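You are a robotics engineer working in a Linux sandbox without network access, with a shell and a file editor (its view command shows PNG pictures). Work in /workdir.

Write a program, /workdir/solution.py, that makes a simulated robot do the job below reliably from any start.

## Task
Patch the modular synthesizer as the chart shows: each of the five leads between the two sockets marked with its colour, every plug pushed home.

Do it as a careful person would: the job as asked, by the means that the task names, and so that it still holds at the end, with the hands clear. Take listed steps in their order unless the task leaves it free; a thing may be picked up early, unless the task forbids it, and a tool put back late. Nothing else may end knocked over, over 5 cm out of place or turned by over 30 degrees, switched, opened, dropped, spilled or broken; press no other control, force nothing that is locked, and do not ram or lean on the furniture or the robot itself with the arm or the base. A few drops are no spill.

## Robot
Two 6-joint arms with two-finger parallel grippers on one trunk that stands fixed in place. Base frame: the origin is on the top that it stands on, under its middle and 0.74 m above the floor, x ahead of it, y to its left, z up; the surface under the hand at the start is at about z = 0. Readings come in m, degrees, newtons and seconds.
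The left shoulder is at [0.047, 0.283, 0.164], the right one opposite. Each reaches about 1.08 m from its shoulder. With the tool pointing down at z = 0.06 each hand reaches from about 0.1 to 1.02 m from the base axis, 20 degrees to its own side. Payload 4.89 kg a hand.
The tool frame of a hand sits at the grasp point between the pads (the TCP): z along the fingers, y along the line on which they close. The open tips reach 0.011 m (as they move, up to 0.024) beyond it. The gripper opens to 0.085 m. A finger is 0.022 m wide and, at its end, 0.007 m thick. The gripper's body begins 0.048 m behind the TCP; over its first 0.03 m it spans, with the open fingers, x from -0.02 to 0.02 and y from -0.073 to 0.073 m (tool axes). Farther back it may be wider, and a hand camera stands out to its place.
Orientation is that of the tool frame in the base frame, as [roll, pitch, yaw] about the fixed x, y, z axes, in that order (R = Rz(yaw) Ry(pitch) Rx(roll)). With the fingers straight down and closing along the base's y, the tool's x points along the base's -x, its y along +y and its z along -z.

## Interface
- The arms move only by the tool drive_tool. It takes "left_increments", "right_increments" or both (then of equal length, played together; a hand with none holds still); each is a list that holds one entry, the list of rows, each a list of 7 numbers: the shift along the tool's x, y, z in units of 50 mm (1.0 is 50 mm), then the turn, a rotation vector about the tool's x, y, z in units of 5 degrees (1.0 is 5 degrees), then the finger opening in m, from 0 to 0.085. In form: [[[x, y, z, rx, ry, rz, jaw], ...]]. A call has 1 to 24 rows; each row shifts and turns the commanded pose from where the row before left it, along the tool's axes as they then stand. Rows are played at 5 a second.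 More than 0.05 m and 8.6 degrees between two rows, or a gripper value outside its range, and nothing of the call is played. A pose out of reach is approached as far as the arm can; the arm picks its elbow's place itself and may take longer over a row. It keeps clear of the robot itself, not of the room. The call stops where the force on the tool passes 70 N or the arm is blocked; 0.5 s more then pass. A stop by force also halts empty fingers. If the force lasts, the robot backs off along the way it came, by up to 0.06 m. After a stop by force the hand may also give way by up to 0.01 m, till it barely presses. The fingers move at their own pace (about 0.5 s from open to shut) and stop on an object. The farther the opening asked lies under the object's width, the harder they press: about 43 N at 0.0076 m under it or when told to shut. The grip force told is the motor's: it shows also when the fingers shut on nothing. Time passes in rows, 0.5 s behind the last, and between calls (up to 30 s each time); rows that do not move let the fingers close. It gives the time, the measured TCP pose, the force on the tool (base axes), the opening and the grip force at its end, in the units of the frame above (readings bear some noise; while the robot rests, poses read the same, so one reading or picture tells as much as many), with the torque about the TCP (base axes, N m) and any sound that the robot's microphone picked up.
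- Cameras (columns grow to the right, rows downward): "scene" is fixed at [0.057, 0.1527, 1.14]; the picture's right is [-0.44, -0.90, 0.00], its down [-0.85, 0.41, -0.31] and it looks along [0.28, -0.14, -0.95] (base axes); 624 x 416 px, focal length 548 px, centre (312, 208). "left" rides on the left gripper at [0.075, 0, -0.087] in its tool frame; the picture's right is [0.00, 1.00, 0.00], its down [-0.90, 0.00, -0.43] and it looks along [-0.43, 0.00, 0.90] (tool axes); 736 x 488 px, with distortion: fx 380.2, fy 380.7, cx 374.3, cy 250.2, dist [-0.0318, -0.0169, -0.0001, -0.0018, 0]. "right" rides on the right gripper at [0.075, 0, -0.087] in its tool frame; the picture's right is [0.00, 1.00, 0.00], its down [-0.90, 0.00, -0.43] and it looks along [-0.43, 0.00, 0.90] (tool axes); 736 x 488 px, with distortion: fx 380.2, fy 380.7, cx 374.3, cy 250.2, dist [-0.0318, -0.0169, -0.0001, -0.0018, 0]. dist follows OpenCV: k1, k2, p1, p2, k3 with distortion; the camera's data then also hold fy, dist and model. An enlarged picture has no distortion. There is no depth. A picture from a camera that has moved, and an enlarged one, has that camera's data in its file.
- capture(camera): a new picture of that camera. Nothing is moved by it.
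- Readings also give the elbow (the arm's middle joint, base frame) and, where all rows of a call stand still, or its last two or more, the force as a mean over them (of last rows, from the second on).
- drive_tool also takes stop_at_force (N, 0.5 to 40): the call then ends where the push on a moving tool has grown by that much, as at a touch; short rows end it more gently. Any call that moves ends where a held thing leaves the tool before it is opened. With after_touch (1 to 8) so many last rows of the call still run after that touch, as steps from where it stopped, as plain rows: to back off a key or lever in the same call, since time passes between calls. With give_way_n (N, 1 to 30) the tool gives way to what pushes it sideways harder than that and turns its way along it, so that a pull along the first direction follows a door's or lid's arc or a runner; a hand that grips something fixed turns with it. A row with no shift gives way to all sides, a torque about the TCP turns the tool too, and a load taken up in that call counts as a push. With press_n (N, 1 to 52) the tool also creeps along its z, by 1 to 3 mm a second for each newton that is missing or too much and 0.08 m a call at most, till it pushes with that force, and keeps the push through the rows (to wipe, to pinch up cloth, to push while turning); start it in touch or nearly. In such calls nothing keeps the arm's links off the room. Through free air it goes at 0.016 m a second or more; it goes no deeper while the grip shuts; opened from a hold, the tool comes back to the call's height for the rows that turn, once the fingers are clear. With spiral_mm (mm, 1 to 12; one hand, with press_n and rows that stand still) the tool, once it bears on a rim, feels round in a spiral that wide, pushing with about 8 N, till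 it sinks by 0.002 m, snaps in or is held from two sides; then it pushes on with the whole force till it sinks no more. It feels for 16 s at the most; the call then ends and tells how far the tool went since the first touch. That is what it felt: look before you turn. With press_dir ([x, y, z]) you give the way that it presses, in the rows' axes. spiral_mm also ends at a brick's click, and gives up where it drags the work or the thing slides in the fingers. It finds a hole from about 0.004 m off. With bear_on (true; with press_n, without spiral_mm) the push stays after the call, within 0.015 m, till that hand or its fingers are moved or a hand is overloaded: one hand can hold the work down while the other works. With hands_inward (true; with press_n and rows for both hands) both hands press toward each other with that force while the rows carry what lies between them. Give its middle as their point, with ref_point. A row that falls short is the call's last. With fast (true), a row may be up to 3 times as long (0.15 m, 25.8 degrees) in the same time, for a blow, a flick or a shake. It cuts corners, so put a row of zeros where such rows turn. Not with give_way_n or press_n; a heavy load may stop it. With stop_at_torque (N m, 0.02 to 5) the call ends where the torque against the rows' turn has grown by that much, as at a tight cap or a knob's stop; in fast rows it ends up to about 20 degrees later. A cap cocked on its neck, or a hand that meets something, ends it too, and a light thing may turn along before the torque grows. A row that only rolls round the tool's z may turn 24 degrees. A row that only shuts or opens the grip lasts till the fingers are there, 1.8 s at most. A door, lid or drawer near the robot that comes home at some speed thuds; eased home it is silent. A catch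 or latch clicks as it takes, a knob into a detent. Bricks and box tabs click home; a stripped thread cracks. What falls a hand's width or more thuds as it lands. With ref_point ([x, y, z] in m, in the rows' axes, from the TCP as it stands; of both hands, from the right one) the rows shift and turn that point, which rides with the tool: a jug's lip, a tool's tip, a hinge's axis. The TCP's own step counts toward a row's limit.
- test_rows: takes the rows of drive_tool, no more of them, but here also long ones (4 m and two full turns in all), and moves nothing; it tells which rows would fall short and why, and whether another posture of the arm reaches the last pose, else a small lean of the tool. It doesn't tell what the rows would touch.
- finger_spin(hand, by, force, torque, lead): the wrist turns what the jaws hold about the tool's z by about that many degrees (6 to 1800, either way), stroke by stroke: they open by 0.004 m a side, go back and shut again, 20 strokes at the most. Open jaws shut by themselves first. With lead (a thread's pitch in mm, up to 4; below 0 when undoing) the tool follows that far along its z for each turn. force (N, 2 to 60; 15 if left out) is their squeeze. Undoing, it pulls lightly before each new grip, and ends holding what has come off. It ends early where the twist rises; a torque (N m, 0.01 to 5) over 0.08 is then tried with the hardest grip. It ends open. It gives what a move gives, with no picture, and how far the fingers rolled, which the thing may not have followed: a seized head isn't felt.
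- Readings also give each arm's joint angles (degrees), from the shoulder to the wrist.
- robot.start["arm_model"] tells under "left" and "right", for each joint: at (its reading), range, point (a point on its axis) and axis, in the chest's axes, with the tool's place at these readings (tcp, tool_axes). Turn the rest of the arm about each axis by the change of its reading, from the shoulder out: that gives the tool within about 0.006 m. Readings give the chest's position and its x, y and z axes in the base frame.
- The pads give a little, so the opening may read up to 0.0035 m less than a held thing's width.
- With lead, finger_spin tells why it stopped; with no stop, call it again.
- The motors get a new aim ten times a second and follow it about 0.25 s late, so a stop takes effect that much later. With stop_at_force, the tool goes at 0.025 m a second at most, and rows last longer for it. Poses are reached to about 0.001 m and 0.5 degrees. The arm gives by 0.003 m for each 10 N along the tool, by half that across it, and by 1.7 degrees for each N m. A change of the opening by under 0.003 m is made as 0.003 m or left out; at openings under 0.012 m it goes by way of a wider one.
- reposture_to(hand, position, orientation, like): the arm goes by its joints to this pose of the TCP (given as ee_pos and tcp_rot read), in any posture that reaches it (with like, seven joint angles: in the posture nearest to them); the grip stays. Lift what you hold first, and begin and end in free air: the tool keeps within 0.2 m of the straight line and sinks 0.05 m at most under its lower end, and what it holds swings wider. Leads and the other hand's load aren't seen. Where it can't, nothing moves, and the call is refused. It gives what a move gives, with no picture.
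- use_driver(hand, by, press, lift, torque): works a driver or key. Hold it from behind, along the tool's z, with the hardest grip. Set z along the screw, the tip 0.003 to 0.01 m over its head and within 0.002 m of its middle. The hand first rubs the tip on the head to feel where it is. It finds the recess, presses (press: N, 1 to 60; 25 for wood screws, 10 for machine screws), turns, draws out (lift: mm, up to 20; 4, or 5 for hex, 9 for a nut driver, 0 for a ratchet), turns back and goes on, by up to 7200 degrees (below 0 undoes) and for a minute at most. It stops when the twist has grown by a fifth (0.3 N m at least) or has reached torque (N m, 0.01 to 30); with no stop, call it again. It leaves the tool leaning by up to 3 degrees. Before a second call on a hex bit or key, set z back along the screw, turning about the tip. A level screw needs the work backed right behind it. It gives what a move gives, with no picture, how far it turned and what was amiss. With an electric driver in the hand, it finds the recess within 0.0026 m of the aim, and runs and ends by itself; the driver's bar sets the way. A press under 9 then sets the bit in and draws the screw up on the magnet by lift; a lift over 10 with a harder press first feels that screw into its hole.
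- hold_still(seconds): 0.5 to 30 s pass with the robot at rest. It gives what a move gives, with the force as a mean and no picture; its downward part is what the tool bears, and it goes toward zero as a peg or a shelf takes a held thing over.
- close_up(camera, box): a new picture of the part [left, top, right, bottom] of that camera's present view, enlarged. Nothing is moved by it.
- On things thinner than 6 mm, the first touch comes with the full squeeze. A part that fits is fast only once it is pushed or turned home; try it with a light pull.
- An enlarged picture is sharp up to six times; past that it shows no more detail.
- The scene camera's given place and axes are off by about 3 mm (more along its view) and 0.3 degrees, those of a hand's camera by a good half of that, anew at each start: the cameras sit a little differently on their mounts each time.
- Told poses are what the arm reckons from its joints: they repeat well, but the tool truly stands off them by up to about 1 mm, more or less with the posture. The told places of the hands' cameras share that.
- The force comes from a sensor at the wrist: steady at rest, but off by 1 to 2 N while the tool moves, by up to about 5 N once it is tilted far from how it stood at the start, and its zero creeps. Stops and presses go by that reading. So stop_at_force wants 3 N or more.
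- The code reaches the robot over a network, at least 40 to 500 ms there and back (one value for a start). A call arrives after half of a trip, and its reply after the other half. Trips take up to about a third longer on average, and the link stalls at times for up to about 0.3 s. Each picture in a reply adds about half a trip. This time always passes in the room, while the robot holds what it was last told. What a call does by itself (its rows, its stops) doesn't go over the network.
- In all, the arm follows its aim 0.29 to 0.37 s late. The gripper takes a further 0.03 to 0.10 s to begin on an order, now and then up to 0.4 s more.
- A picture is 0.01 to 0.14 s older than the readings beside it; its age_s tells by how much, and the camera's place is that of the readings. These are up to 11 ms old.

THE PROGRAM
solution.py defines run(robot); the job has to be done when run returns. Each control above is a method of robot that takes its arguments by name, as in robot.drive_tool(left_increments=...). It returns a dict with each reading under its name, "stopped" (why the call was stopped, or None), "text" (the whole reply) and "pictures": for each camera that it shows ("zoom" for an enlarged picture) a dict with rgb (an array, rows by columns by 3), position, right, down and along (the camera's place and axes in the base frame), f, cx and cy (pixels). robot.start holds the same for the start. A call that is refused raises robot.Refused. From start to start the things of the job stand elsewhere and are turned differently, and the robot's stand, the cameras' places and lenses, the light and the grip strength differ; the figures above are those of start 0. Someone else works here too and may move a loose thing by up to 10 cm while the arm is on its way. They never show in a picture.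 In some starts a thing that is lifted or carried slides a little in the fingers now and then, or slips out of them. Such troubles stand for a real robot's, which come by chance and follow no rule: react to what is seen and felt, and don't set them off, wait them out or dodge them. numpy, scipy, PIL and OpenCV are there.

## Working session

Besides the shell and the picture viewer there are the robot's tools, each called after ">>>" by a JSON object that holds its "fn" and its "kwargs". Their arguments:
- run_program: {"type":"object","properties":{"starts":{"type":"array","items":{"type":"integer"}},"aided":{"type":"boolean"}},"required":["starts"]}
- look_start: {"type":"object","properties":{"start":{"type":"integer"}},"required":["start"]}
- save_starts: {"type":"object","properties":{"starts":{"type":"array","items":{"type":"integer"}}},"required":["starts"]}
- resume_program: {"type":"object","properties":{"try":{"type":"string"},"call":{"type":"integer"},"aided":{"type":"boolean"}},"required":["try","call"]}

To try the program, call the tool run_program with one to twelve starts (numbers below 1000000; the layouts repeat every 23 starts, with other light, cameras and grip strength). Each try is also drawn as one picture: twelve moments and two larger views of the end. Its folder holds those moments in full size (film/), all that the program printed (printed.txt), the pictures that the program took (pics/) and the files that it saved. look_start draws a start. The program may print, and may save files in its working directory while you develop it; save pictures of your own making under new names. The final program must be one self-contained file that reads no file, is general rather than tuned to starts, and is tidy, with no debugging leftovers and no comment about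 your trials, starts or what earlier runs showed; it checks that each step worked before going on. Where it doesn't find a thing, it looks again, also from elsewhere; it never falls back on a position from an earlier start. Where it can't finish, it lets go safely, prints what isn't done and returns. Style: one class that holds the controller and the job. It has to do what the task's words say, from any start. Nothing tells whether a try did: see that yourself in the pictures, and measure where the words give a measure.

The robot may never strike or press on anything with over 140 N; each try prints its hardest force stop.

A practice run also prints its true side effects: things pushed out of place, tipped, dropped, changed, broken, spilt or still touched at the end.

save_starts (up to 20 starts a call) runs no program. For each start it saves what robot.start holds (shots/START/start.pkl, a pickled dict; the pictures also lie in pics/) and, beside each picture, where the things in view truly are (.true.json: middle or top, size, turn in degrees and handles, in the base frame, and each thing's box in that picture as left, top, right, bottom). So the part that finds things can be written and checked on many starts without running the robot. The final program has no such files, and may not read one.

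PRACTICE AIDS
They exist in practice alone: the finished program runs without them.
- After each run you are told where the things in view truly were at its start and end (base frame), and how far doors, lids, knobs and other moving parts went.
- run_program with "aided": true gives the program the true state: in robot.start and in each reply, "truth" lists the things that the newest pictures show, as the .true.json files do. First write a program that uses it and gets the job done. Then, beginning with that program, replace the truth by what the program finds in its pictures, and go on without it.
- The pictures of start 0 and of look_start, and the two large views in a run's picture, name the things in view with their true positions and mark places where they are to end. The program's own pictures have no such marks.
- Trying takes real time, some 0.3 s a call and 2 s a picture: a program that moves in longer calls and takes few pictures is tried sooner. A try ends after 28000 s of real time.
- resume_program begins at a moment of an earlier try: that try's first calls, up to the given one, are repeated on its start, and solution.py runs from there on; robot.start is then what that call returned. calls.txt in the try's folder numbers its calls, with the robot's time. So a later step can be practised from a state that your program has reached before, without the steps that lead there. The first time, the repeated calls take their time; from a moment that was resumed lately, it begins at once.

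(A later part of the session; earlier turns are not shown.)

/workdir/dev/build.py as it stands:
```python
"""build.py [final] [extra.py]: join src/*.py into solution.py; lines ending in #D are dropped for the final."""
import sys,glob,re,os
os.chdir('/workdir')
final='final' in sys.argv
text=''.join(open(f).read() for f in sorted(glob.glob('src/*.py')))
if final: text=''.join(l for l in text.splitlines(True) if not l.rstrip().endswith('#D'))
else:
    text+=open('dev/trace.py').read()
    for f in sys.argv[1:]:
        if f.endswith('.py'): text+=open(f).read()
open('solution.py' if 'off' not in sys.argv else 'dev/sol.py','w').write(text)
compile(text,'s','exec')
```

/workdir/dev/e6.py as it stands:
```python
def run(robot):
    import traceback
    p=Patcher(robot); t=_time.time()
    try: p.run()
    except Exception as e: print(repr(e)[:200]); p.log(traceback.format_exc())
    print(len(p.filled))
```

>>> {"fn": "resume_program", "kwargs": {"try": "runs/051_start14", "call": 285}}

```text
start 14: the program ran to its end; ended at 645 s after 24 calls; force stops 0; side effects: patch red b is still touched; picture: runs/052_start14/film.png
truly, at the start (base frame, m): red patch lead middle [0.282, 0.349, 0.003]; red patch plug middle [0.195, 0.256, 0.007], turned -15.0 degrees; red patch plug middle [0.235, 0.225, 0.007], turned 131.0 degrees; yellow patch lead middle [0.322, 0.388, 0.005]; yellow patch plug middle [0.35, 0.265, 0.007], turned 13.0 degrees; yellow patch plug middle [0.378, 0.272, 0.007], turned 20.0 degrees; blue patch lead middle [0.297, -0.403, 0.003]; blue patch plug middle [0.244, -0.285, 0.007], turned 4.0 degrees; blue patch plug middle [0.29, -0.274, 0.007], turned -149.0 degrees; green patch lead middle [0.536, 0.399, 0.003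]; green patch plug middle [0.5, 0.275, 0.007], turned 123.0 degrees; green patch plug middle [0.548, 0.27, 0.007], turned 140.0 degrees; purple patch lead middle [0.409, -0.435, 0.003]; purple patch plug middle [0.447, -0.311, 0.007], turned -53.0 degrees; purple patch plug middle [0.49, -0.333, 0.007], turned -46.0 degrees; patch chart middle [0.62, -0.026, 0.133], turned -88.0 degrees
truly, at the end (base frame, m): red patch lead middle [0.315, 0.201, 0.141]; red patch plug middle [0.198, 0.229, 0.008], turned 86.0 degrees; red patch plug middle [0.229, 0.2, 0.247], turned -180.0 degrees; yellow patch lead middle [0.329, 0.391, 0.003]; yellow patch plug middle [0.352, 0.265, 0.007], turned 35.0 degrees; yellow patch plug middle [0.377, 0.272, 0.007], turned 179.0 degrees; blue patch lead middle [0.297, -0.403, 0.003]; blue patch plug middle [0.244, -0.285, 0.007], turned 4.0 degrees; blue patch plug middle [0.29, -0.274, 0.007], turned -164.0 degrees; green patch lead middle [0.32, -0.135, 0.133]; green patch plug middle [0.387, -0.163, 0.066], turned 131.0 degrees; green patch plug middle [0.287, -0.015, 0.066], turned -129.0 degrees; purple patch lead middle [0.377, -0.177, 0.124]; purple patch plug middle [0.337, -0.163, 0.066], turned 101.0 degrees; purple patch plug middle [0.337, -0.089, 0.066], turned -6.0 degrees
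True 0.0065
0.0139
{0: 'purple', 3: 'purple', 1: 'green', 5: 'green'}
```

```bash
cd /workdir; cp -r src dev/src_053; python3 dev/build.py dev/e6.py; ls runs | sed 's/.*start//' | sort -n | uniq | tr '\n' ' '; df -h /workdir | tail -1
```

```text
0 1 2 3 4 5 6 7 8 9 10 11 12 13 14 15 16 17 18 19 20 21 22 23 24 25 26 27 28 29 30 31 32 33 34 46 47 48 49 50 51 52 53 54 55 56 57 69 70 71 72 73 74 75 76 77 78 79 80 92 93 94 95 96 97 98 99 100 101 102 103 115 116 117 118 119 120 121 122 123 /dev/vda        252G   11G   71G  14% /
```

>>> {"fn": "run_program", "kwargs": {"starts": [138,139,140,141,142,143,144,145,146,147,148]}}

```text
start 138: the program ran to its end; ended at 1457 s after 673 calls; force stops 0; side effects: none; picture: runs/053_start138/film.png
truly, at the start (base frame, m): red patch lead middle [0.225, 0.267, 0.003]; red patch plug middle [0.186, 0.143, 0.007], turned 26.0 degrees; red patch plug middle [0.233, 0.137, 0.007], turned 161.0 degrees; yellow patch lead middle [0.315, 0.361, 0.003]; yellow patch plug middle [0.268, 0.241, 0.007], turned 8.0 degrees; yellow patch plug middle [0.315, 0.232, 0.007], turned 162.0 degrees; blue patch lead middle [0.193, -0.329, 0.003]; blue patch plug middle [0.167, -0.202, 0.007], turned -140.0 degrees; green patch lead middle [0.563, 0.398, 0.003]; green patch plug middle [0.488, 0.293, 0.007], turned 104.0 degrees; green patch plug middle [0.531, 0.272, 0.007], turned 121.0 degrees; purple patch lead middle [0.431, -0.383, 0.003]; purple patch plug middle [0.401, -0.257, 0.007], turned -20.0 degrees; purple patch plug middle [0.449, -0.255, 0.007], turned -14.0 degrees; patch chart middle [0.625, -0.023, 0.133], turned -90.0 degrees
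truly, at the end (base frame, m): red patch lead middle [0.435, 0.139, 0.136]; red patch plug middle [0.387, 0.133, 0.066], turned -108.0 degrees; red patch plug middle [0.387, 0.059, 0.066], turned -2.0 degrees; yellow patch lead middle [0.374, 0.009, 0.122]; yellow patch plug middle [0.337, 0.133, 0.066], turned 95.0 degrees; yellow patch plug middle [0.387, -0.089, 0.066], turned 67.0 degrees; blue patch lead middle [0.401, 0.066, 0.137]; blue patch plug middle [0.337, 0.059, 0.066], turned -132.0 degrees; blue patch plug middle [0.387, -0.015, 0.066], turned -138.0 degrees; green patch lead middle [0.304, -0.119, 0.139]; green patch plug middle [0.287, -0.015, 0.066], turned 19.0 degrees; green patch plug middle [0.387, -0.163, 0.066], turned 79.0 degrees; purple patch lead middle [0.374, -0.177, 0.11]; purple patch plug middle [0.337, -0.163, 0.066], turned 90.0 degrees; purple patch plug middle [0.337, -0.089, 0.066], turned 14.0 degrees
10

start 139: the program ran to its end; ended at 1533 s after 677 calls; force stops 0; side effects: none; picture: runs/053_start139/film.png
truly, at the start (base frame, m): red patch lead middle [0.089, 0.234, 0.003]; red patch plug middle [0.131, 0.112, 0.007], turned 63.0 degrees; red patch plug middle [0.172, 0.135, 0.007], turned -162.0 degrees; yellow patch lead middle [0.446, 0.399, 0.006]; yellow patch plug middle [0.364, 0.302, 0.007], turned -25.0 degrees; yellow patch plug middle [0.403, 0.275, 0.007], turned -46.0 degrees; blue patch lead middle [0.241, -0.349, 0.003]; blue patch plug middle [0.187, -0.232, 0.007], turned 4.0 degrees; blue patch plug middle [0.233, -0.22, 0.007], turned -148.0 degrees; green patch lead middle [0.479, 0.393, 0.005]; green patch plug middle [0.512, 0.268, 0.007], turned -157.0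 degrees; green patch plug middle [0.562, 0.292, 0.007], turned -152.0 degrees; purple patch lead middle [0.449, -0.443, 0.003]; purple patch plug middle [0.359, -0.35, 0.007], turned 11.0 degrees; purple patch plug middle [0.399, -0.324, 0.007], turned 16.0 degrees; patch chart middle [0.624, -0.019, 0.133], turned -92.0 degrees
truly, at the end (base frame, m): red patch lead middle [0.359, 0.152, 0.097]; red patch plug middle [0.387, 0.059, 0.066], turned 176.0 degrees; red patch plug middle [0.387, 0.133, 0.066], turned -99.0 degrees; yellow patch lead middle [0.318, -0.002, 0.11]; yellow patch plug middle [0.337, 0.133, 0.066], turned -32.0 degrees; yellow patch plug middle [0.387, -0.089, 0.066], turned -111.0 degrees; blue patch lead middle [0.393, 0.07, 0.148]; blue patch plug middle [0.337, 0.059, 0.066], turned -121.0 degrees; blue patch plug middle [0.387, -0.015, 0.066], turned -48.0 degrees; green patch lead middle [0.321, -0.129, 0.115]; green patch plug middle [0.387, -0.163, 0.066], turned 125.0 degrees; green patch plug middle [0.287, -0.015, 0.066], turned -81.0 degrees; purple patch lead middle [0.322, -0.187, 0.098]; purple patch plug middle [0.337, -0.089, 0.066], turned 173.0 degrees; purple patch plug middle [0.337, -0.163, 0.066], turned 111.0 degrees
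10

start 140: the program ran to its end; ended at 1788 s after 689 calls; force stops 0; side effects: none; picture: runs/053_start140/film.png
truly, at the start (base frame, m): red patch lead middle [0.27, 0.351, 0.003]; red patch plug middle [0.204, 0.239, 0.007], turned 13.0 degrees; red patch plug middle [0.249, 0.223, 0.007], turned 148.0 degrees; yellow patch lead middle [0.406, 0.418, 0.003]; yellow patch plug middle [0.371, 0.293, 0.007], turned 15.0 degrees; yellow patch plug middle [0.419, 0.289, 0.007], turned 168.0 degrees; blue patch lead middle [0.233, -0.415, 0.003]; blue patch plug middle [0.166, -0.304, 0.007], turned 11.0 degrees; blue patch plug middle [0.211, -0.287, 0.007], turned -142.0 degrees; green patch lead middle [0.553, 0.382, 0.003]; green patch plug middle [0.526, 0.255, 0.007], turned 127.0 degrees; green patch plug middle [0.574, 0.254, 0.007], turned 145.0 degrees; purple patch lead middle [0.523, -0.445, 0.003]; purple patch plug middle [0.432, -0.352, 0.007], turned 11.0 degrees; purple patch plug middle [0.472, -0.325, 0.007], turned 16.0 degrees; patch chart middle [0.628, -0.03, 0.133], turned -87.0 degrees
truly, at the end (base frame, m): red patch lead middle [0.433, 0.142, 0.11]; red patch plug middle [0.387, 0.133, 0.066], turned -110.0 degrees; red patch plug middle [0.387, 0.059, 0.066], turned -3.0 degrees; yellow patch lead middle [0.399, 0.035, 0.125]; yellow patch plug middle [0.387, -0.089, 0.066], turned -169.0 degrees; yellow patch plug middle [0.337, 0.133, 0.066], turned -154.0 degrees; blue patch lead middle [0.398, 0.067, 0.141]; blue patch plug middle [0.337, 0.059, 0.066], turned -120.0 degrees; blue patch plug middle [0.387, -0.015, 0.066], turned -106.0 degrees; green patch lead middle [0.321, -0.135, 0.112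]; green patch plug middle [0.387, -0.163, 0.066], turned 130.0 degrees; green patch plug middle [0.287, -0.015, 0.066], turned -95.0 degrees; purple patch lead middle [0.373, -0.179, 0.114]; purple patch plug middle [0.337, -0.163, 0.066], turned 89.0 degrees; purple patch plug middle [0.337, -0.089, 0.066], turned -9.0 degrees
10

start 141: the program ran to its end; ended at 1563 s after 709 calls; force stops 0; side effects: none; picture: runs/053_start141/film.png
truly, at the start (base frame, m): red patch lead middle [0.171, 0.248, 0.003]; red patch plug middle [0.106, 0.136, 0.007], turned 13.0 degrees; red patch plug middle [0.151, 0.12, 0.007], turned 148.0 degrees; yellow patch lead middle [0.39, 0.399, 0.003]; yellow patch plug middle [0.355, 0.274, 0.007], turned 14.0 degrees; yellow patch plug middle [0.403, 0.27, 0.007], turned 168.0 degrees; blue patch lead middle [0.221, -0.422, 0.003]; blue patch plug middle [0.248, -0.295, 0.007], turned -32.0 degrees; blue patch plug middle [0.292, -0.314, 0.007], turned 175.0 degrees; green patch lead middle [0.485, 0.354, 0.003]; green patch plug middle [0.453, 0.229, 0.007], turned 125.0 degrees; green patch plug middle [0.501, 0.226, 0.007], turned 142.0 degrees; purple patch lead middle [0.469, -0.394, 0.003]; purple patch plug middle [0.409, -0.279, 0.007], turned -5.0 degrees; purple patch plug middle [0.455, -0.265, 0.007], turned 0.0 degrees; patch chart middle [0.634, 0.104, 0.133], turned -90.0 degrees
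truly, at the end (base frame, m): red patch lead middle [0.446, 0.107, 0.095]; red patch plug middle [0.387, 0.133, 0.066], turned 66.0 degrees; red patch plug middle [0.387, 0.059, 0.066], turned -105.0 degrees; yellow patch lead middle [0.33, -0.004, 0.14]; yellow patch plug middle [0.387, -0.089, 0.066], turned 128.0 degrees; yellow patch plug middle [0.337, 0.133, 0.066], turned 160.0 degrees; blue patch lead middle [0.391, 0.04, 0.161]; blue patch plug middle [0.387, -0.015, 0.066], turned 47.0 degrees; blue patch plug middle [0.337, 0.059, 0.066], turned -49.0 degrees; green patch lead middle [0.301, -0.131, 0.117]; green patch plug middle [0.287, -0.015, 0.066], turned 20.0 degrees; green patch plug middle [0.387, -0.163, 0.066], turned 77.0 degrees; purple patch lead middle [0.374, -0.178, 0.112]; purple patch plug middle [0.337, -0.163, 0.066], turned 94.0 degrees; purple patch plug middle [0.337, -0.089, 0.066], turned 2.0 degrees
10

start 142: the program ran to its end; ended at 1516 s after 676 calls; force stops 0; side effects: none; picture: runs/053_start142/film.png
truly, at the start (base frame, m): red patch lead middle [0.237, 0.316, 0.003]; red patch plug middle [0.192, 0.195, 0.007], turned 23.0 degrees; red patch plug middle [0.239, 0.186, 0.007], turned 158.0 degrees; yellow patch lead middle [0.345, 0.398, 0.003]; yellow patch plug middle [0.398, 0.28, 0.007], turned -174.0 degrees; blue patch lead middle [0.295, -0.458, 0.003]; blue patch plug middle [0.28, -0.329, 0.007], turned -14.0 degrees; blue patch plug middle [0.328, -0.333, 0.007], turned -166.0 degrees; green patch lead middle [0.588, 0.391, 0.003]; green patch plug middle [0.521, 0.28, 0.007], turned 108.0 degrees; green patch plug middle [0.567, 0.263, 0.007], turned 126.0 degrees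; purple patch lead middle [0.447, -0.443, 0.003]; purple patch plug middle [0.382, -0.331, 0.007], turned -3.0 degrees; purple patch plug middle [0.427, -0.315, 0.007], turned 2.0 degrees; patch chart middle [0.615, -0.043, 0.133], turned -89.0 degrees
truly, at the end (base frame, m): red patch lead middle [0.435, 0.142, 0.118]; red patch plug middle [0.387, 0.133, 0.066], turned -109.0 degrees; red patch plug middle [0.387, 0.059, 0.066], turned -8.0 degrees; yellow patch lead middle [0.366, 0.001, 0.118]; yellow patch plug middle [0.337, 0.133, 0.066], turned 79.0 degrees; yellow patch plug middle [0.387, -0.089, 0.066], turned 70.0 degrees; blue patch lead middle [0.4, 0.07, 0.134]; blue patch plug middle [0.337, 0.059, 0.066], turned -132.0 degrees; blue patch plug middle [0.387, -0.015, 0.066], turned -121.0 degrees; green patch lead middle [0.313, -0.139, 0.105]; green patch plug middle [0.387, -0.163, 0.066], turned 131.0 degrees; green patch plug middle [0.287, -0.015, 0.066], turned -167.0 degrees; purple patch lead middle [0.339, -0.189, 0.098]; purple patch plug middle [0.337, -0.089, 0.066], turned -158.0 degrees; purple patch plug middle [0.337, -0.163, 0.066], turned 128.0 degrees
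10

start 143: the program ran to its end; ended at 1363 s after 662 calls; force stops 0; side effects: none; picture: runs/053_start143/film.png
truly, at the start (base frame, m): red patch lead middle [0.224, 0.353, 0.003]; red patch plug middle [0.173, 0.234, 0.007], turned 134.0 degrees; yellow patch lead middle [0.396, 0.376, 0.003]; yellow patch plug middle [0.306, 0.281, 0.007], turned -14.0 degrees; yellow patch plug middle [0.348, 0.257, 0.007], turned 136.0 degrees; blue patch lead middle [0.21, -0.298, 0.003]; blue patch plug middle [0.117, -0.207, 0.007], turned 25.0 degrees; blue patch plug middle [0.157, -0.18, 0.007], turned -127.0 degrees; green patch lead middle [0.488, 0.386, 0.003]; green patch plug middle [0.45, 0.264, 0.007], turned 39.0 degrees; green patch plug middle [0.497, 0.255, 0.007], turned 141.0 degrees; purple patch lead middle [0.396, -0.424, 0.003]; purple patch plug middle [0.336, -0.309, 0.007], turned -6.0 degrees; purple patch plug middle [0.382, -0.295, 0.007], turned 0.0 degrees; patch chart middle [0.543, -0.015, 0.133], turned -93.0 degrees
truly, at the end (base frame, m): red patch lead middle [0.399, 0.1, 0.091]; red patch plug middle [0.337, 0.133, 0.066], turned 53.0 degrees; red patch plug middle [0.337, 0.059, 0.066], turned -128.0 degrees; yellow patch lead middle [0.356, 0.032, 0.129]; yellow patch plug middle [0.337, -0.089, 0.066], turned 172.0 degrees; yellow patch plug middle [0.287, 0.133, 0.066], turned -131.0 degrees; blue patch lead middle [0.353, 0.061, 0.144]; blue patch plug middle [0.287, 0.059, 0.066], turned -119.0 degrees; blue patch plug middle [0.337, -0.015, 0.066], turned -108.0 degrees; green patch lead middle [0.263, -0.134, 0.117]; green patch plug middle [0.337, -0.163, 0.066], turned 129.0 degrees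; green patch plug middle [0.237, -0.015, 0.066], turned -122.0 degrees; purple patch lead middle [0.254, -0.178, 0.107]; purple patch plug middle [0.287, -0.089, 0.066], turned -162.0 degrees; purple patch plug middle [0.287, -0.163, 0.066], turned 129.0 degrees
10

start 144: the program ran to its end; ended at 1503 s after 694 calls; force stops 0; side effects: none; picture: runs/053_start144/film.png
truly, at the start (base frame, m): red patch lead middle [0.21, 0.294, 0.003]; red patch plug middle [0.15, 0.179, 0.007], turned 16.0 degrees; red patch plug middle [0.195, 0.165, 0.007], turned 151.0 degrees; yellow patch lead middle [0.367, 0.405, 0.004]; yellow patch plug middle [0.339, 0.273, 0.007], turned 100.0 degrees; yellow patch plug middle [0.382, 0.284, 0.007], turned -88.0 degrees; blue patch lead middle [0.253, -0.301, 0.003]; blue patch plug middle [0.168, -0.202, 0.007], turned 20.0 degrees; blue patch plug middle [0.21, -0.178, 0.007], turned -132.0 degrees; green patch lead middle [0.437, 0.366, 0.005]; green patch plug middle [0.425, 0.244, 0.007], turned -177.0 degrees; green patch plug middle [0.473, 0.235, 0.007], turned 7.0 degrees; purple patch lead middle [0.344, -0.434, 0.003]; purple patch plug middle [0.323, -0.306, 0.007], turned -27.0 degrees; purple patch plug middle [0.371, -0.307, 0.007], turned -20.0 degrees; patch chart middle [0.624, 0.066, 0.133], turned -90.0 degrees
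truly, at the end (base frame, m): red patch lead middle [0.373, 0.156, 0.097]; red patch plug middle [0.387, 0.059, 0.066], turned 168.0 degrees; red patch plug middle [0.387, 0.133, 0.066], turned -110.0 degrees; yellow patch lead middle [0.336, 0.001, 0.113]; yellow patch plug middle [0.387, -0.089, 0.066], turned 131.0 degrees; yellow patch plug middle [0.337, 0.133, 0.066], turned -120.0 degrees; blue patch lead middle [0.385, 0.074, 0.145]; blue patch plug middle [0.337, 0.059, 0.066], turned -112.0 degrees; blue patch plug middle [0.387, -0.015, 0.066], turned -71.0 degrees; green patch lead middle [0.301, -0.124, 0.132]; green patch plug middle [0.287, -0.015, 0.066], turned 19.0 degrees; green patch plug middle [0.387, -0.163, 0.066], turned 86.0 degrees; purple patch lead middle [0.327, -0.188, 0.136]; purple patch plug middle [0.337, -0.089, 0.066], turned 161.0 degrees; purple patch plug middle [0.337, -0.163, 0.066], turned 118.0 degrees
10

start 145: the program ran to its end; ended at 1552 s after 679 calls; force stops 0; side effects: none; picture: runs/053_start145/film.png
truly, at the start (base frame, m): red patch lead middle [0.189, 0.272, 0.003]; red patch plug middle [0.154, 0.147, 0.007], turned 28.0 degrees; red patch plug middle [0.202, 0.143, 0.007], turned 163.0 degrees; yellow patch lead middle [0.353, 0.39, 0.003]; yellow patch plug middle [0.33, 0.262, 0.007], turned 20.0 degrees; yellow patch plug middle [0.378, 0.263, 0.007], turned 173.0 degrees; blue patch lead middle [0.223, -0.383, 0.003]; blue patch plug middle [0.132, -0.291, 0.007], turned 24.0 degrees; blue patch plug middle [0.172, -0.264, 0.007], turned -128.0 degrees; green patch lead middle [0.518, 0.351, 0.003]; green patch plug middle [0.456, 0.237, 0.007], turned 111.0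 degrees; green patch plug middle [0.501, 0.222, 0.007], turned 128.0 degrees; purple patch lead middle [0.48, -0.38, 0.003]; purple patch plug middle [0.519, -0.256, 0.007], turned -51.0 degrees; purple patch plug middle [0.562, -0.279, 0.007], turned -45.0 degrees; patch chart middle [0.64, 0.059, 0.133], turned -90.0 degrees
truly, at the end (base frame, m): red patch lead middle [0.386, 0.157, 0.099]; red patch plug middle [0.387, 0.059, 0.066], turned 156.0 degrees; red patch plug middle [0.387, 0.133, 0.066], turned -133.0 degrees; yellow patch lead middle [0.365, 0.004, 0.104]; yellow patch plug middle [0.337, 0.133, 0.066], turned 92.0 degrees; yellow patch plug middle [0.387, -0.089, 0.066], turned 66.0 degrees; blue patch lead middle [0.393, 0.068, 0.148]; blue patch plug middle [0.337, 0.059, 0.066], turned -110.0 degrees; blue patch plug middle [0.387, -0.015, 0.066], turned -67.0 degrees; green patch lead middle [0.3, -0.126, 0.128]; green patch plug middle [0.287, -0.015, 0.066], turned 16.0 degrees; green patch plug middle [0.387, -0.163, 0.066], turned 79.0 degrees; purple patch lead middle [0.372, -0.178, 0.107]; purple patch plug middle [0.337, -0.163, 0.066], turned 86.0 degrees; purple patch plug middle [0.337, -0.089, 0.066], turned -9.0 degrees
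10

start 146: the program ran to its end; ended at 1498 s after 665 calls; force stops 0; side effects: none; picture: runs/053_start146/film.png
truly, at the start (base frame, m): red patch lead middle [0.235, 0.349, 0.003]; red patch plug middle [0.233, 0.219, 0.007], turned 43.0 degrees; yellow patch lead middle [0.341, 0.415, 0.003]; yellow patch plug middle [0.333, 0.286, 0.007], turned 26.0 degrees; yellow patch plug middle [0.381, 0.292, 0.007], turned -180.0 degrees; blue patch lead middle [0.305, -0.466, 0.005]; blue patch plug middle [0.272, -0.341, 0.007], turned -176.0 degrees; blue patch plug middle [0.332, -0.335, 0.007], turned -180.0 degrees; green patch lead middle [0.56, 0.379, 0.003]; green patch plug middle [0.486, 0.272, 0.007], turned 105.0 degrees; green patch plug middle [0.53, 0.253, 0.007], turned 122.0 degrees; purple patch lead middle [0.36, -0.406, 0.003]; purple patch plug middle [0.393, -0.286, 0.007], turned 157.0 degrees; purple patch plug middle [0.444, -0.299, 0.007], turned -54.0 degrees; patch chart middle [0.613, -0.028, 0.133], turned -91.0 degrees
truly, at the end (base frame, m): red patch lead middle [0.449, 0.098, 0.093]; red patch plug middle [0.387, 0.133, 0.066], turned 37.0 degrees; red patch plug middle [0.387, 0.059, 0.066], turned -134.0 degrees; yellow patch lead middle [0.379, 0.016, 0.118]; yellow patch plug middle [0.337, 0.133, 0.066], turned 98.0 degrees; yellow patch plug middle [0.387, -0.089, 0.066], turned 67.0 degrees; blue patch lead middle [0.41, 0.063, 0.114]; blue patch plug middle [0.337, 0.059, 0.066], turned -132.0 degrees; blue patch plug middle [0.387, -0.015, 0.066], turned -116.0 degrees; green patch lead middle [0.314, -0.13, 0.129]; green patch plug middle [0.387, -0.163, 0.066], turned 131.0 degrees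; green patch plug middle [0.287, -0.015, 0.066], turned -126.0 degrees; purple patch lead middle [0.378, -0.177, 0.117]; purple patch plug middle [0.337, -0.163, 0.066], turned 100.0 degrees; purple patch plug middle [0.337, -0.089, 0.066], turned -13.0 degrees
10

start 147: the program ran to its end; ended at 1597 s after 680 calls; force stops 0; side effects: none; picture: runs/053_start147/film.png
truly, at the start (base frame, m): red patch lead middle [0.331, 0.401, 0.004]; red patch plug middle [0.245, 0.304, 0.007], turned 150.0 degrees; red patch plug middle [0.287, 0.279, 0.007], turned 148.0 degrees; yellow patch lead middle [0.346, 0.409, 0.006]; yellow patch plug middle [0.352, 0.281, 0.007], turned -90.0 degrees; yellow patch plug middle [0.401, 0.29, 0.007], turned 35.0 degrees; blue patch lead middle [0.201, -0.361, 0.003]; blue patch plug middle [0.163, -0.237, 0.007], turned -3.0 degrees; blue patch plug middle [0.21, -0.231, 0.007], turned -156.0 degrees; green patch lead middle [0.516, 0.387, 0.003]; green patch plug middle [0.482, 0.262, 0.007], turned 124.0 degrees; green patch plug middle [0.53, 0.258, 0.007], turned 141.0 degrees; purple patch lead middle [0.305, -0.437, 0.003]; purple patch plug middle [0.329, -0.31, 0.007], turned -44.0 degrees; purple patch plug middle [0.374, -0.327, 0.007], turned -39.0 degrees; patch chart middle [0.634, -0.059, 0.133], turned -90.0 degrees
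truly, at the end (base frame, m): red patch lead middle [0.45, 0.099, 0.094]; red patch plug middle [0.387, 0.133, 0.066], turned 48.0 degrees; red patch plug middle [0.387, 0.059, 0.066], turned -150.0 degrees; yellow patch lead middle [0.409, 0.044, 0.129]; yellow patch plug middle [0.387, -0.089, 0.066], turned -167.0 degrees; yellow patch plug middle [0.337, 0.133, 0.066], turned 29.0 degrees; blue patch lead middle [0.399, 0.071, 0.126]; blue patch plug middle [0.337, 0.059, 0.066], turned -120.0 degrees; blue patch plug middle [0.387, -0.015, 0.066], turned -108.0 degrees; green patch lead middle [0.299, -0.126, 0.126]; green patch plug middle [0.287, -0.015, 0.066], turned 19.0 degrees; green patch plug middle [0.387, -0.163, 0.066], turned 74.0 degrees; purple patch lead middle [0.318, -0.186, 0.097]; purple patch plug middle [0.337, -0.089, 0.066], turned 154.0 degrees; purple patch plug middle [0.337, -0.163, 0.066], turned 111.0 degrees
10

start 148: the program ran to its end; ended at 1652 s after 738 calls; force stops 0; side effects: none; picture: runs/053_start148/film.png
truly, at the start (base frame, m): red patch lead middle [0.167, 0.297, 0.003]; red patch plug middle [0.087, 0.194, 0.007], turned 6.0 degrees; red patch plug middle [0.13, 0.172, 0.007], turned 141.0 degrees; yellow patch lead middle [0.346, 0.409, 0.003]; yellow patch plug middle [0.269, 0.304, 0.007], turned -7.0 degrees; yellow patch plug middle [0.312, 0.283, 0.007], turned 147.0 degrees; blue patch lead middle [0.224, -0.457, 0.003]; blue patch plug middle [0.277, -0.338, 0.007], turned -176.0 degrees; green patch lead middle [0.551, 0.348, 0.003]; green patch plug middle [0.503, 0.228, 0.007], turned 117.0 degrees; green patch plug middle [0.55, 0.219, 0.007], turned 135.0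 degrees; purple patch lead middle [0.436, -0.415, 0.003]; purple patch plug middle [0.34, -0.327, 0.007], turned 15.0 degrees; purple patch plug middle [0.379, -0.298, 0.007], turned 20.0 degrees; patch chart middle [0.574, -0.056, 0.133], turned -91.0 degrees
truly, at the end (base frame, m): red patch lead middle [0.29, 0.092, 0.098]; red patch plug middle [0.337, 0.133, 0.066], turned 30.0 degrees; red patch plug middle [0.337, 0.059, 0.066], turned -134.0 degrees; yellow patch lead middle [0.341, 0.04, 0.15]; yellow patch plug middle [0.287, 0.133, 0.066], turned -162.0 degrees; yellow patch plug middle [0.337, -0.089, 0.066], turned 45.0 degrees; blue patch lead middle [0.352, 0.069, 0.13]; blue patch plug middle [0.287, 0.059, 0.066], turned -140.0 degrees; blue patch plug middle [0.337, -0.015, 0.066], turned -139.0 degrees; green patch lead middle [0.27, -0.132, 0.102]; green patch plug middle [0.337, -0.163, 0.066], turned 122.0 degrees; green patch plug middle [0.237, -0.015, 0.066], turned -86.0 degrees; purple patch lead middle [0.286, -0.187, 0.093]; purple patch plug middle [0.287, -0.089, 0.066], turned 136.0 degrees; purple patch plug middle [0.287, -0.163, 0.066], turned 131.0 degrees
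10
```

```bash
cd /workdir; grep -E "SETBACK|SNAG|SWEEP" runs/053_start*/log.txt | cut -c1-170; python3 dev/build.py final; wc solution.py; awk 'length>120' solution.py | wc -l; grep -n -E "#D|open\(|imwrite|pickle|truth|\.log\(|print\(|^class |^import|^from" solution.py; python3 -m pyflakes solution.py 2>&1 | head; python3 -c "import ast;ast.parse(open('solution.py').read())"; md5sum solution.py; cp solution.py dev/final_054.py
```

```text
runs/053_start141/log.txt: 781.0 SNAG [('left', array([ 1.9, -2.2,  3.5]), array([411.5 , 333.93,  36.21]))]
runs/053_start141/log.txt: 782.3 SETBACK a move met with resistance
runs/053_start148/log.txt:1221.8 SNAG [('left', array([-0.9,  1.7, -0.9]), array([298.5 , 248.59, 250.53]))]
runs/053_start148/log.txt:1223.5 SETBACK a move met with resistance
  1811  11495 100748 solution.py
0
6:import itertools
7:from types import SimpleNamespace as Record
9:import cv2
10:import numpy as np
11:from scipy.ndimage import gaussian_filter1d, map_coordinates
12:from scipy.optimize import least_squares
13:from scipy.spatial.distance import cdist
14:from scipy.spatial.transform import Rotation
139:class Patcher:
1805:            print(f"Not patched: {', '.join(undone)} ({self.trouble}).")
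1807:            print(f"The hands are not clear ({self.trouble}).")
python3.13: No module named pyflakes
7bf39db79da56868016e4e7c942680ce  solution.py
```

```bash
cd /workdir; sed -n 640,900p solution.py
```

```text
            seeds = []
            for index in np.argsort(norm(pixels - middle) / 20 - depth[rows, columns]):
                seed = Record(pixel=pixels[index], radius=depth[rows[index], columns[index]])
                if seed.radius > 0.75 * radius and all(norm(seed.pixel - old.pixel) > old.radius for old in seeds):
                    seeds.append(seed)
            found.append(Record(pixel=middle, radius=radius, reach=norm(pixels - middle).max(), seeds=seeds))
        return found

    # ------------------------------------------------------------------ finding the synthesizer and the chart

    def find_rings(self, view, height):
        """Pixels of the sockets in a view: bright rings round a dark hole, on a dark panel."""
        step, corner, size = 0.001, np.array([0.0, -0.5, height]), (750, 1000)
        to_view = view.lens @ view.axes @ np.column_stack([step * AHEAD, step * LEFT, corner - view.eye])
        plan = cv2.warpPerspective(view.rgb.min(axis=2), to_view, size, flags=cv2.INTER_LINEAR | cv2.WARP_INVERSE_MAP,
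                                   borderValue=255)

        def around(radius):
            shifts = [np.round(radius / step * heading(angle)[:2]).astype(int) for angle in np.arange(12) * np.pi / 6]
            return np.sort([np.roll(plan, shift, axis=(0, 1)) for shift in shifts], axis=0)

        ring, outside = around(0.0065)[2], around(0.0108)[9]
        score = cv2.blur((ring - np.maximum(outside, cv2.blur(plan, (3, 3)))) / (ring + 20), (3, 3))
        rows, columns = np.nonzero((score == cv2.dilate(score, np.ones((21, 21)))) & (score > 0.15))
        offsets = np.stack(np.meshgrid(*[np.arange(-5, 5.1, 0.25)] * 2), axis=-1).reshape(-1, 2)
        offsets = offsets[norm(offsets) < 4.6]
        holes = []
        for middle in np.column_stack([columns, rows]).astype(float):
            for _ in range(5):
                grey = self.sample(plan, middle + offsets)
                dark = np.clip(np.percentile(grey, 55) - grey, 0, None) + 1e-6
                middle = middle + dark @ offsets / dark.sum()
            holes.append(corner + step * np.append(middle, 0))
        return self.project(view, np.reshape(holes, (-1, 3)))

    def measure_panel(self, views):
        """Fit the sockets, and the cameras' true places on their mounts, to the rings that the views agree on."""
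        tracks = []
        for view in views:
            for pixel in self.find_rings(view, CASE_HEIGHT):
                point = self.on_plane(view, pixel, CASE_HEIGHT * UP)
                near = [track for track in tracks if norm(track.point - point) < 0.015]
                if not near:
                    tracks.append(Record(point=point, sightings=[]))
                (near or tracks[-1:])[0].sightings.append((view, pixel))
        tracks = [track for track in tracks
                  if len(track.sightings) >= max(2, 0.6 * sum(self.visible(view, track.point) for view in views))
                  and self.triangulate(track.sightings)[1] < 0.008]
        tracks = [track for track in tracks
                  if not any(norm(track.point - other.point) < 0.035 and len(other.sightings) > len(track.sightings)
                             for other in tracks)]
        if len(tracks) < 2 * len(HUES):
            return False

        def unpack(values):
            points = np.column_stack([values[19:].reshape(-1, 2), np.full(len(tracks), values[18])])
            return {"left": values[:9], "right": values[9:18]}, points

        def misfit(values):
            mounts, points = unpack(values)
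            for view in views:
                self.mount_view(view, mounts[view.hand])
            errors = [(self.project(view, point) - pixel) / 0.5
                      for track, point in zip(tracks, points) for view, pixel in track.sightings]
            return np.concatenate(errors + [values[:18] / np.tile(np.repeat([0.0015, 0.003, 0.0005], 3), 2)])

        first = np.concatenate([np.zeros(18), [CASE_HEIGHT]] + [track.point[:2] for track in tracks])
        fit = least_squares(misfit, first, loss="soft_l1", x_scale=0.001)
        self.mount, self.sockets = unpack(fit.x)
        steps = np.array([b - a for a, b in itertools.combinations(self.sockets, 2)])
        angles = np.arctan2(steps[:, 1], steps[:, 0])
        trial = np.radians(np.arange(-30, 30, 0.1))
        yaw = trial[np.argmax(np.exp(20 * (np.cos(4 * (angles - trial[:, None])) - 1)) @ norm(steps))]
        axes = spin(UP, yaw)
        local = self.sockets @ axes
        low = local.min(axis=0) * [1, 1, 0] - [CASE_FRONT, CASE_SIDE, 0]
        high = local.max(axis=0) * [1, 1, 0] + [CASE_BACK, CASE_SIDE, CASE_HEIGHT]
        self.case = Record(middle=axes @ (low + high) / 2, axes=axes, half=(high - low) / 2)
        last_row = self.sockets[local[:, 0] > local[:, 0].max() - 0.01]
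        knobs = last_row + axes[:, 0] * KNOB_BEHIND + 0.004 * UP
        brackets = [level(self.case.middle) + sign * axes[:, 1] * (self.case.half[1] + 0.007) - 0.006 * UP
                    for sign in (1, -1)]
        self.bumps = np.array([[*point, 0.015] for point in (*knobs, *brackets)])
        return True

    def read_chart(self, views):
        """Find the chart's coloured dots in two views and lay their pattern over the sockets."""
        dots = []
        for colour in HUES:
            rounds = [[blob for blob in self.blobs(view, colour, 7) if blob.reach < blob.radius - 2] for view in views]
            for a, b in itertools.product(*rounds):
                point, miss = self.triangulate([(views[0], a.pixel), (views[1], b.pixel)])
                if miss < 0.002 and 0.03 < point[2] < CHART_HEIGHT and point[0] > self.case.middle[0]:
                    dots.append((colour, point))
        points = np.reshape([point for _, point in dots], (-1, 3))
        if len(dots) < 2 * len(HUES):
            return False
        planes = [(a, unit(cross(b - a, c - a))) for a, b, c in itertools.combinations(points, 3)
                  if norm(cross(b - a, c - a)) > 0.002]
        planes = [(a, normal) for a, normal in planes if abs(normal[1]) < 0.6]
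        if not planes:
            return False
        on_sheet = max((np.abs((points - a) @ normal) < 0.004 for a, normal in planes), key=np.sum)
        colours, points = [colour for (colour, _), keep in zip(dots, on_sheet) if keep], points[on_sheet]
        if any(colours.count(colour) != 2 for colour in HUES):
            return False
        origin = points.mean(axis=0)
        normal = np.linalg.svd(points - origin)[2][2]
        sheet = frame(normal * -np.sign(normal[0]), UP)
        drawn = (points - origin) @ sheet[:, :2]
        real = ((self.sockets - self.case.middle) @ self.case.axes)[:, :2]

        best = None
        for scale in itertools.product(np.arange(0.5, 1.6, 0.05), repeat=2):
            for anchor in real:
                nearest = norm(((drawn - drawn[0]) / scale + anchor)[:, None] - real).argmin(axis=1)
                if len(set(nearest)) < len(drawn) or (best and np.array_equal(nearest, best.nearest)):
                    continue
                plane = np.column_stack([real, np.ones(len(real))])
                mapping = np.linalg.lstsq(plane[nearest], drawn, rcond=None)[0]
                if norm(plane[nearest] @ mapping - drawn).max() > 0.005 or np.abs(mapping[[0, 1], [1, 0]]).max() > 0.1:
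                    continue
                spare = origin + np.delete(plane, nearest, axis=0) @ mapping @ sheet[:, :2].T
                grey = views[0].rgb.mean(axis=2)
                hole, paper = (self.sample(grey, self.project(views[0], spare + shift * sheet[:, 1]))
                               for shift in (0, 0.012))
                marked = np.sum(hole < 0.75 * paper)
                if not best or marked > best.marked:
                    best = Record(nearest=nearest, marked=marked, middle=origin + sheet[:, 1] * mapping[2, 1])
        if not best:
            return False
        self.patch = {colour: [int(i) for i, name in zip(best.nearest, colours) if name == colour] for colour in HUES}
        foot = best.middle - sheet[:, 0] * best.middle[2] / sheet[2, 0]
        half = np.array([CHART_HEIGHT / sheet[2, 0] / 2, CHART_WIDTH / 2, 0.1])
        self.chart = Record(middle=foot + sheet @ (half * [1, 0, -1]), axes=sheet, half=half)
        self.wall = (foot + sheet[:, 0] * 2 * half[0])[0] + 0.02
        return True

    # ------------------------------------------------------------------ finding plugs

    def outline(self, view, plug):
        """Points on the edge of a plug's barrel and tail as the view sees it, and directions out of that edge."""
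        towards = view.eye - point_on(plug, BARREL_MIDDLE)
        near = unit(towards - plug.axis * (towards @ plug.axis))
        across = cross(plug.axis, near)
        points, outward = [], []
        stations = [(s, BARREL_RADIUS) for s in np.linspace(PIN_END + 0.003, BARREL_END - 0.003, 6)]
        if abs(unit(towards) @ plug.axis) < 0.75:
            stations += [(BARREL_END + 0.006, 0.0039), (BARREL_END + 0.009, 0.0035)]
        for side in (across, -across):
            for station, radius in stations:
                points.append(point_on(plug, station) + radius * side)
                outward.append(side)
            for station, sign in ((PIN_END, 1), (BARREL_END, -1)):
                rim = point_on(plug, station)
                facing = unit(view.eye - rim) @ plug.axis * sign
                bulge = -near if facing > 0 else near
                angles = (52, 62) if sign < 0 else (35, 45, 55) if facing > 0 else (8, 24, 40)
                for angle in np.radians(angles):
                    radial = np.cos(angle) * bulge + np.sin(angle) * side
                    tangent = cross(plug.axis, radial)
                    normal = unit(cross(tangent, view.eye - rim))
                    points.append(rim + BARREL_RADIUS * radial)
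                    outward.append(normal * np.sign(normal @ (radial + sign * plug.axis)))
        return np.array(points), np.array(outward)

    def edges(self, view, colour, plug, search):
        """Where the colour really ends near the points of a plug's outline that are in sight."""
        points, outward = self.outline(view, plug)
        seen = self.visible(view, points) & self.visible(view, points + 0.001 * outward)
        points, outward = points[seen], outward[seen]
        pixels = self.project(view, points)
        normals = unit(self.project(view, points + 0.0005 * outward) - pixels)
        reach = max(search * view.f / norm(view.eye - plug.tip), 2.0) + 1
        offsets = np.arange(-reach, reach + 0.01, 0.25)
        probes = pixels[:, None] + offsets[:, None] * normals[:, None]
        tint = self.tint(view, colour)
        strength = self.sample(tint.strength, probes)
        fall = -gaussian_filter1d(strength, 2, axis=1, order=1, mode="nearest") * 4
        fall *= self.sample(tint.mask, probes - 2 * normals[:, None]) > 0.5
        peak, each = np.argmax(fall, axis=1), np.arange(len(points))
        good = fall[each, peak] > 0.08 * strength.max(axis=1) + 1.5
        good &= (peak > 1) & (peak < len(offsets) - 2)
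        good &= self.sample(tint.mask, probes[each, peak] + 3.5 * normals) < 0.5
        borders = np.where(good[:, None], probes[each, peak], pixels)
        clear = ~np.any([self.other_lead(view, colour, borders + out * normals) for out in (1.5, 3)], axis=0)
        good &= clear
        return Record(points=points[good], ends=np.sign(np.round(outward[good] @ plug.axis, 3)), normals=normals[good],
                      pixels=borders[good], expected=clear.sum())

    def fit_plug(self, views, colour, guess, spread=(0.01, 0.01, 0.01, 0.5, 0.5), sideways=None, search=0.005):
        """Move a guessed plug till its outline lies on the edges in the views; None if there are hardly any.

        The spread tells how far off the guess may be: shifted lengthwise, sideways and across; turned sideways
        and across. Sideways is level unless given. Shading draws the edges in, which is fitted along.
        """
        pivot = point_on(guess, BARREL_MIDDLE)
        sideways = cross(guess.axis, UP) + 1e-6 * LEFT if sideways is None else sideways
        axes = frame(guess.axis, sideways)[:, [2, 0, 1]]
        prior = np.array([*spread, 0.5, 0.001])

        def placed(values):
            axis = unit(guess.axis + axes[:, 1:] @ values[3:5])
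            return Record(tip=pivot + axes @ values[:3] + axis * BARREL_MIDDLE, axis=axis)

        def errors(values, plug, found):
            moved = placed(values)
            turn = frame(plug.axis, sideways) @ frame(moved.axis, sideways).T
            points = [(edge.points - plug.tip - np.outer(edge.ends * values[6], plug.axis)) @ turn + moved.tip
                      for edge in found]
            return values[5] - EDGE_INSET + np.concatenate([
                np.sum((self.project(view, part) - edge.pixels) * edge.normals, axis=1)
                for view, part, edge in zip(views, points, found)])

        values = np.zeros(7)
        for reach in (search, search, search / 2, 0.0018, 0.0015):
            plug = placed(values)
            found = [self.edges(view, colour, plug, reach) for view in views]
            if sum(len(edge.points) for edge in found) < 6:
                return None
            for _ in range(4):
                error = errors(values, plug, found)
                slope = np.array([errors(values + step, plug, found) - error for step in 1e-5 * np.eye(7)]).T / 1e-5
                weight = 2 / (1 + (error / (reach * 600)) ** 2)
                values = values - np.linalg.solve(slope.T * weight @ slope + np.diag(prior ** -2.0),
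                                                  slope.T @ (weight * error) + values / prior ** 2)
        counts = np.cumsum([len(edge.points) for edge in found])
        close = np.split(np.abs(errors(values, plug, found)) < 1.5, counts[:-1])
        plug = placed(values)
        plug.support = min(int(part.sum()) for part in close)
        plug.match = min((part.sum() + 1) / (edge.expected + 1) for part, edge in zip(close, found))
        plug.foot = sum(int(np.sum(part & (edge.ends > 0))) for part, edge in zip(close, found))
        return plug

    def find_cable(self, views, colour):
        """Stretches of cable that lie straight and alone on the table, each given as a pin that would lie there."""
        rows, columns = np.nonzero(self.tint(views[0], colour).mask)
        points = self.on_plane(views[0], np.column_stack([columns, rows]), CABLE_RADIUS * UP)
        points = points[self.sample(self.tint(views[1], colour).mask, self.project(views[1], points)) > 0.5]
        stretches = []
        for point in points[np.unique(np.round(points / 0.012), axis=0, return_index=True)[1]]:
            near = points[norm(points - point) < 0.018]
            middle = near.mean(axis=0)
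            _, spread, directions = np.linalg.svd((near - middle) / np.sqrt(len(near)), full_matrices=False)
            around = middle + 0.014 * np.array([heading(angle) for angle in np.arange(0, 2 * np.pi, 0.1)])
            if (spread[0] > 0.009 and spread[1] < CABLE_RADIUS
                    and not self.other_lead(views[0], colour, self.project(views[0], around)).any()):
                axis = directions[0]
                stretches.append(Record(tip=level(middle) + 0.0125 * axis + BARREL_RADIUS * UP, axis=axis))
        return stretches

    def likeness(self, views, colour, middle, axes):
        """For each axis, how much the views look like a plug with this barrel middle that points that way."""
        score = np.zeros(len(axes))
        for view in views:
            mask = self.tint(view, colour).mask
            across = unit(np.cross(axes, view.eye - middle))
            for stations, sideways, weight in (((0.031, 0.037, 0.051, 0.057), (-0.0045, 0, 0.0045), 1.0),
                                               ((0.032, 0.044, 0.056), (-0.010, 0.010), -0.5),
                                               ((0.065, 0.070, 0.076), (0,), 0.4),
                                               ((0.068,), (-0.007, 0.007), -0.2),
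```

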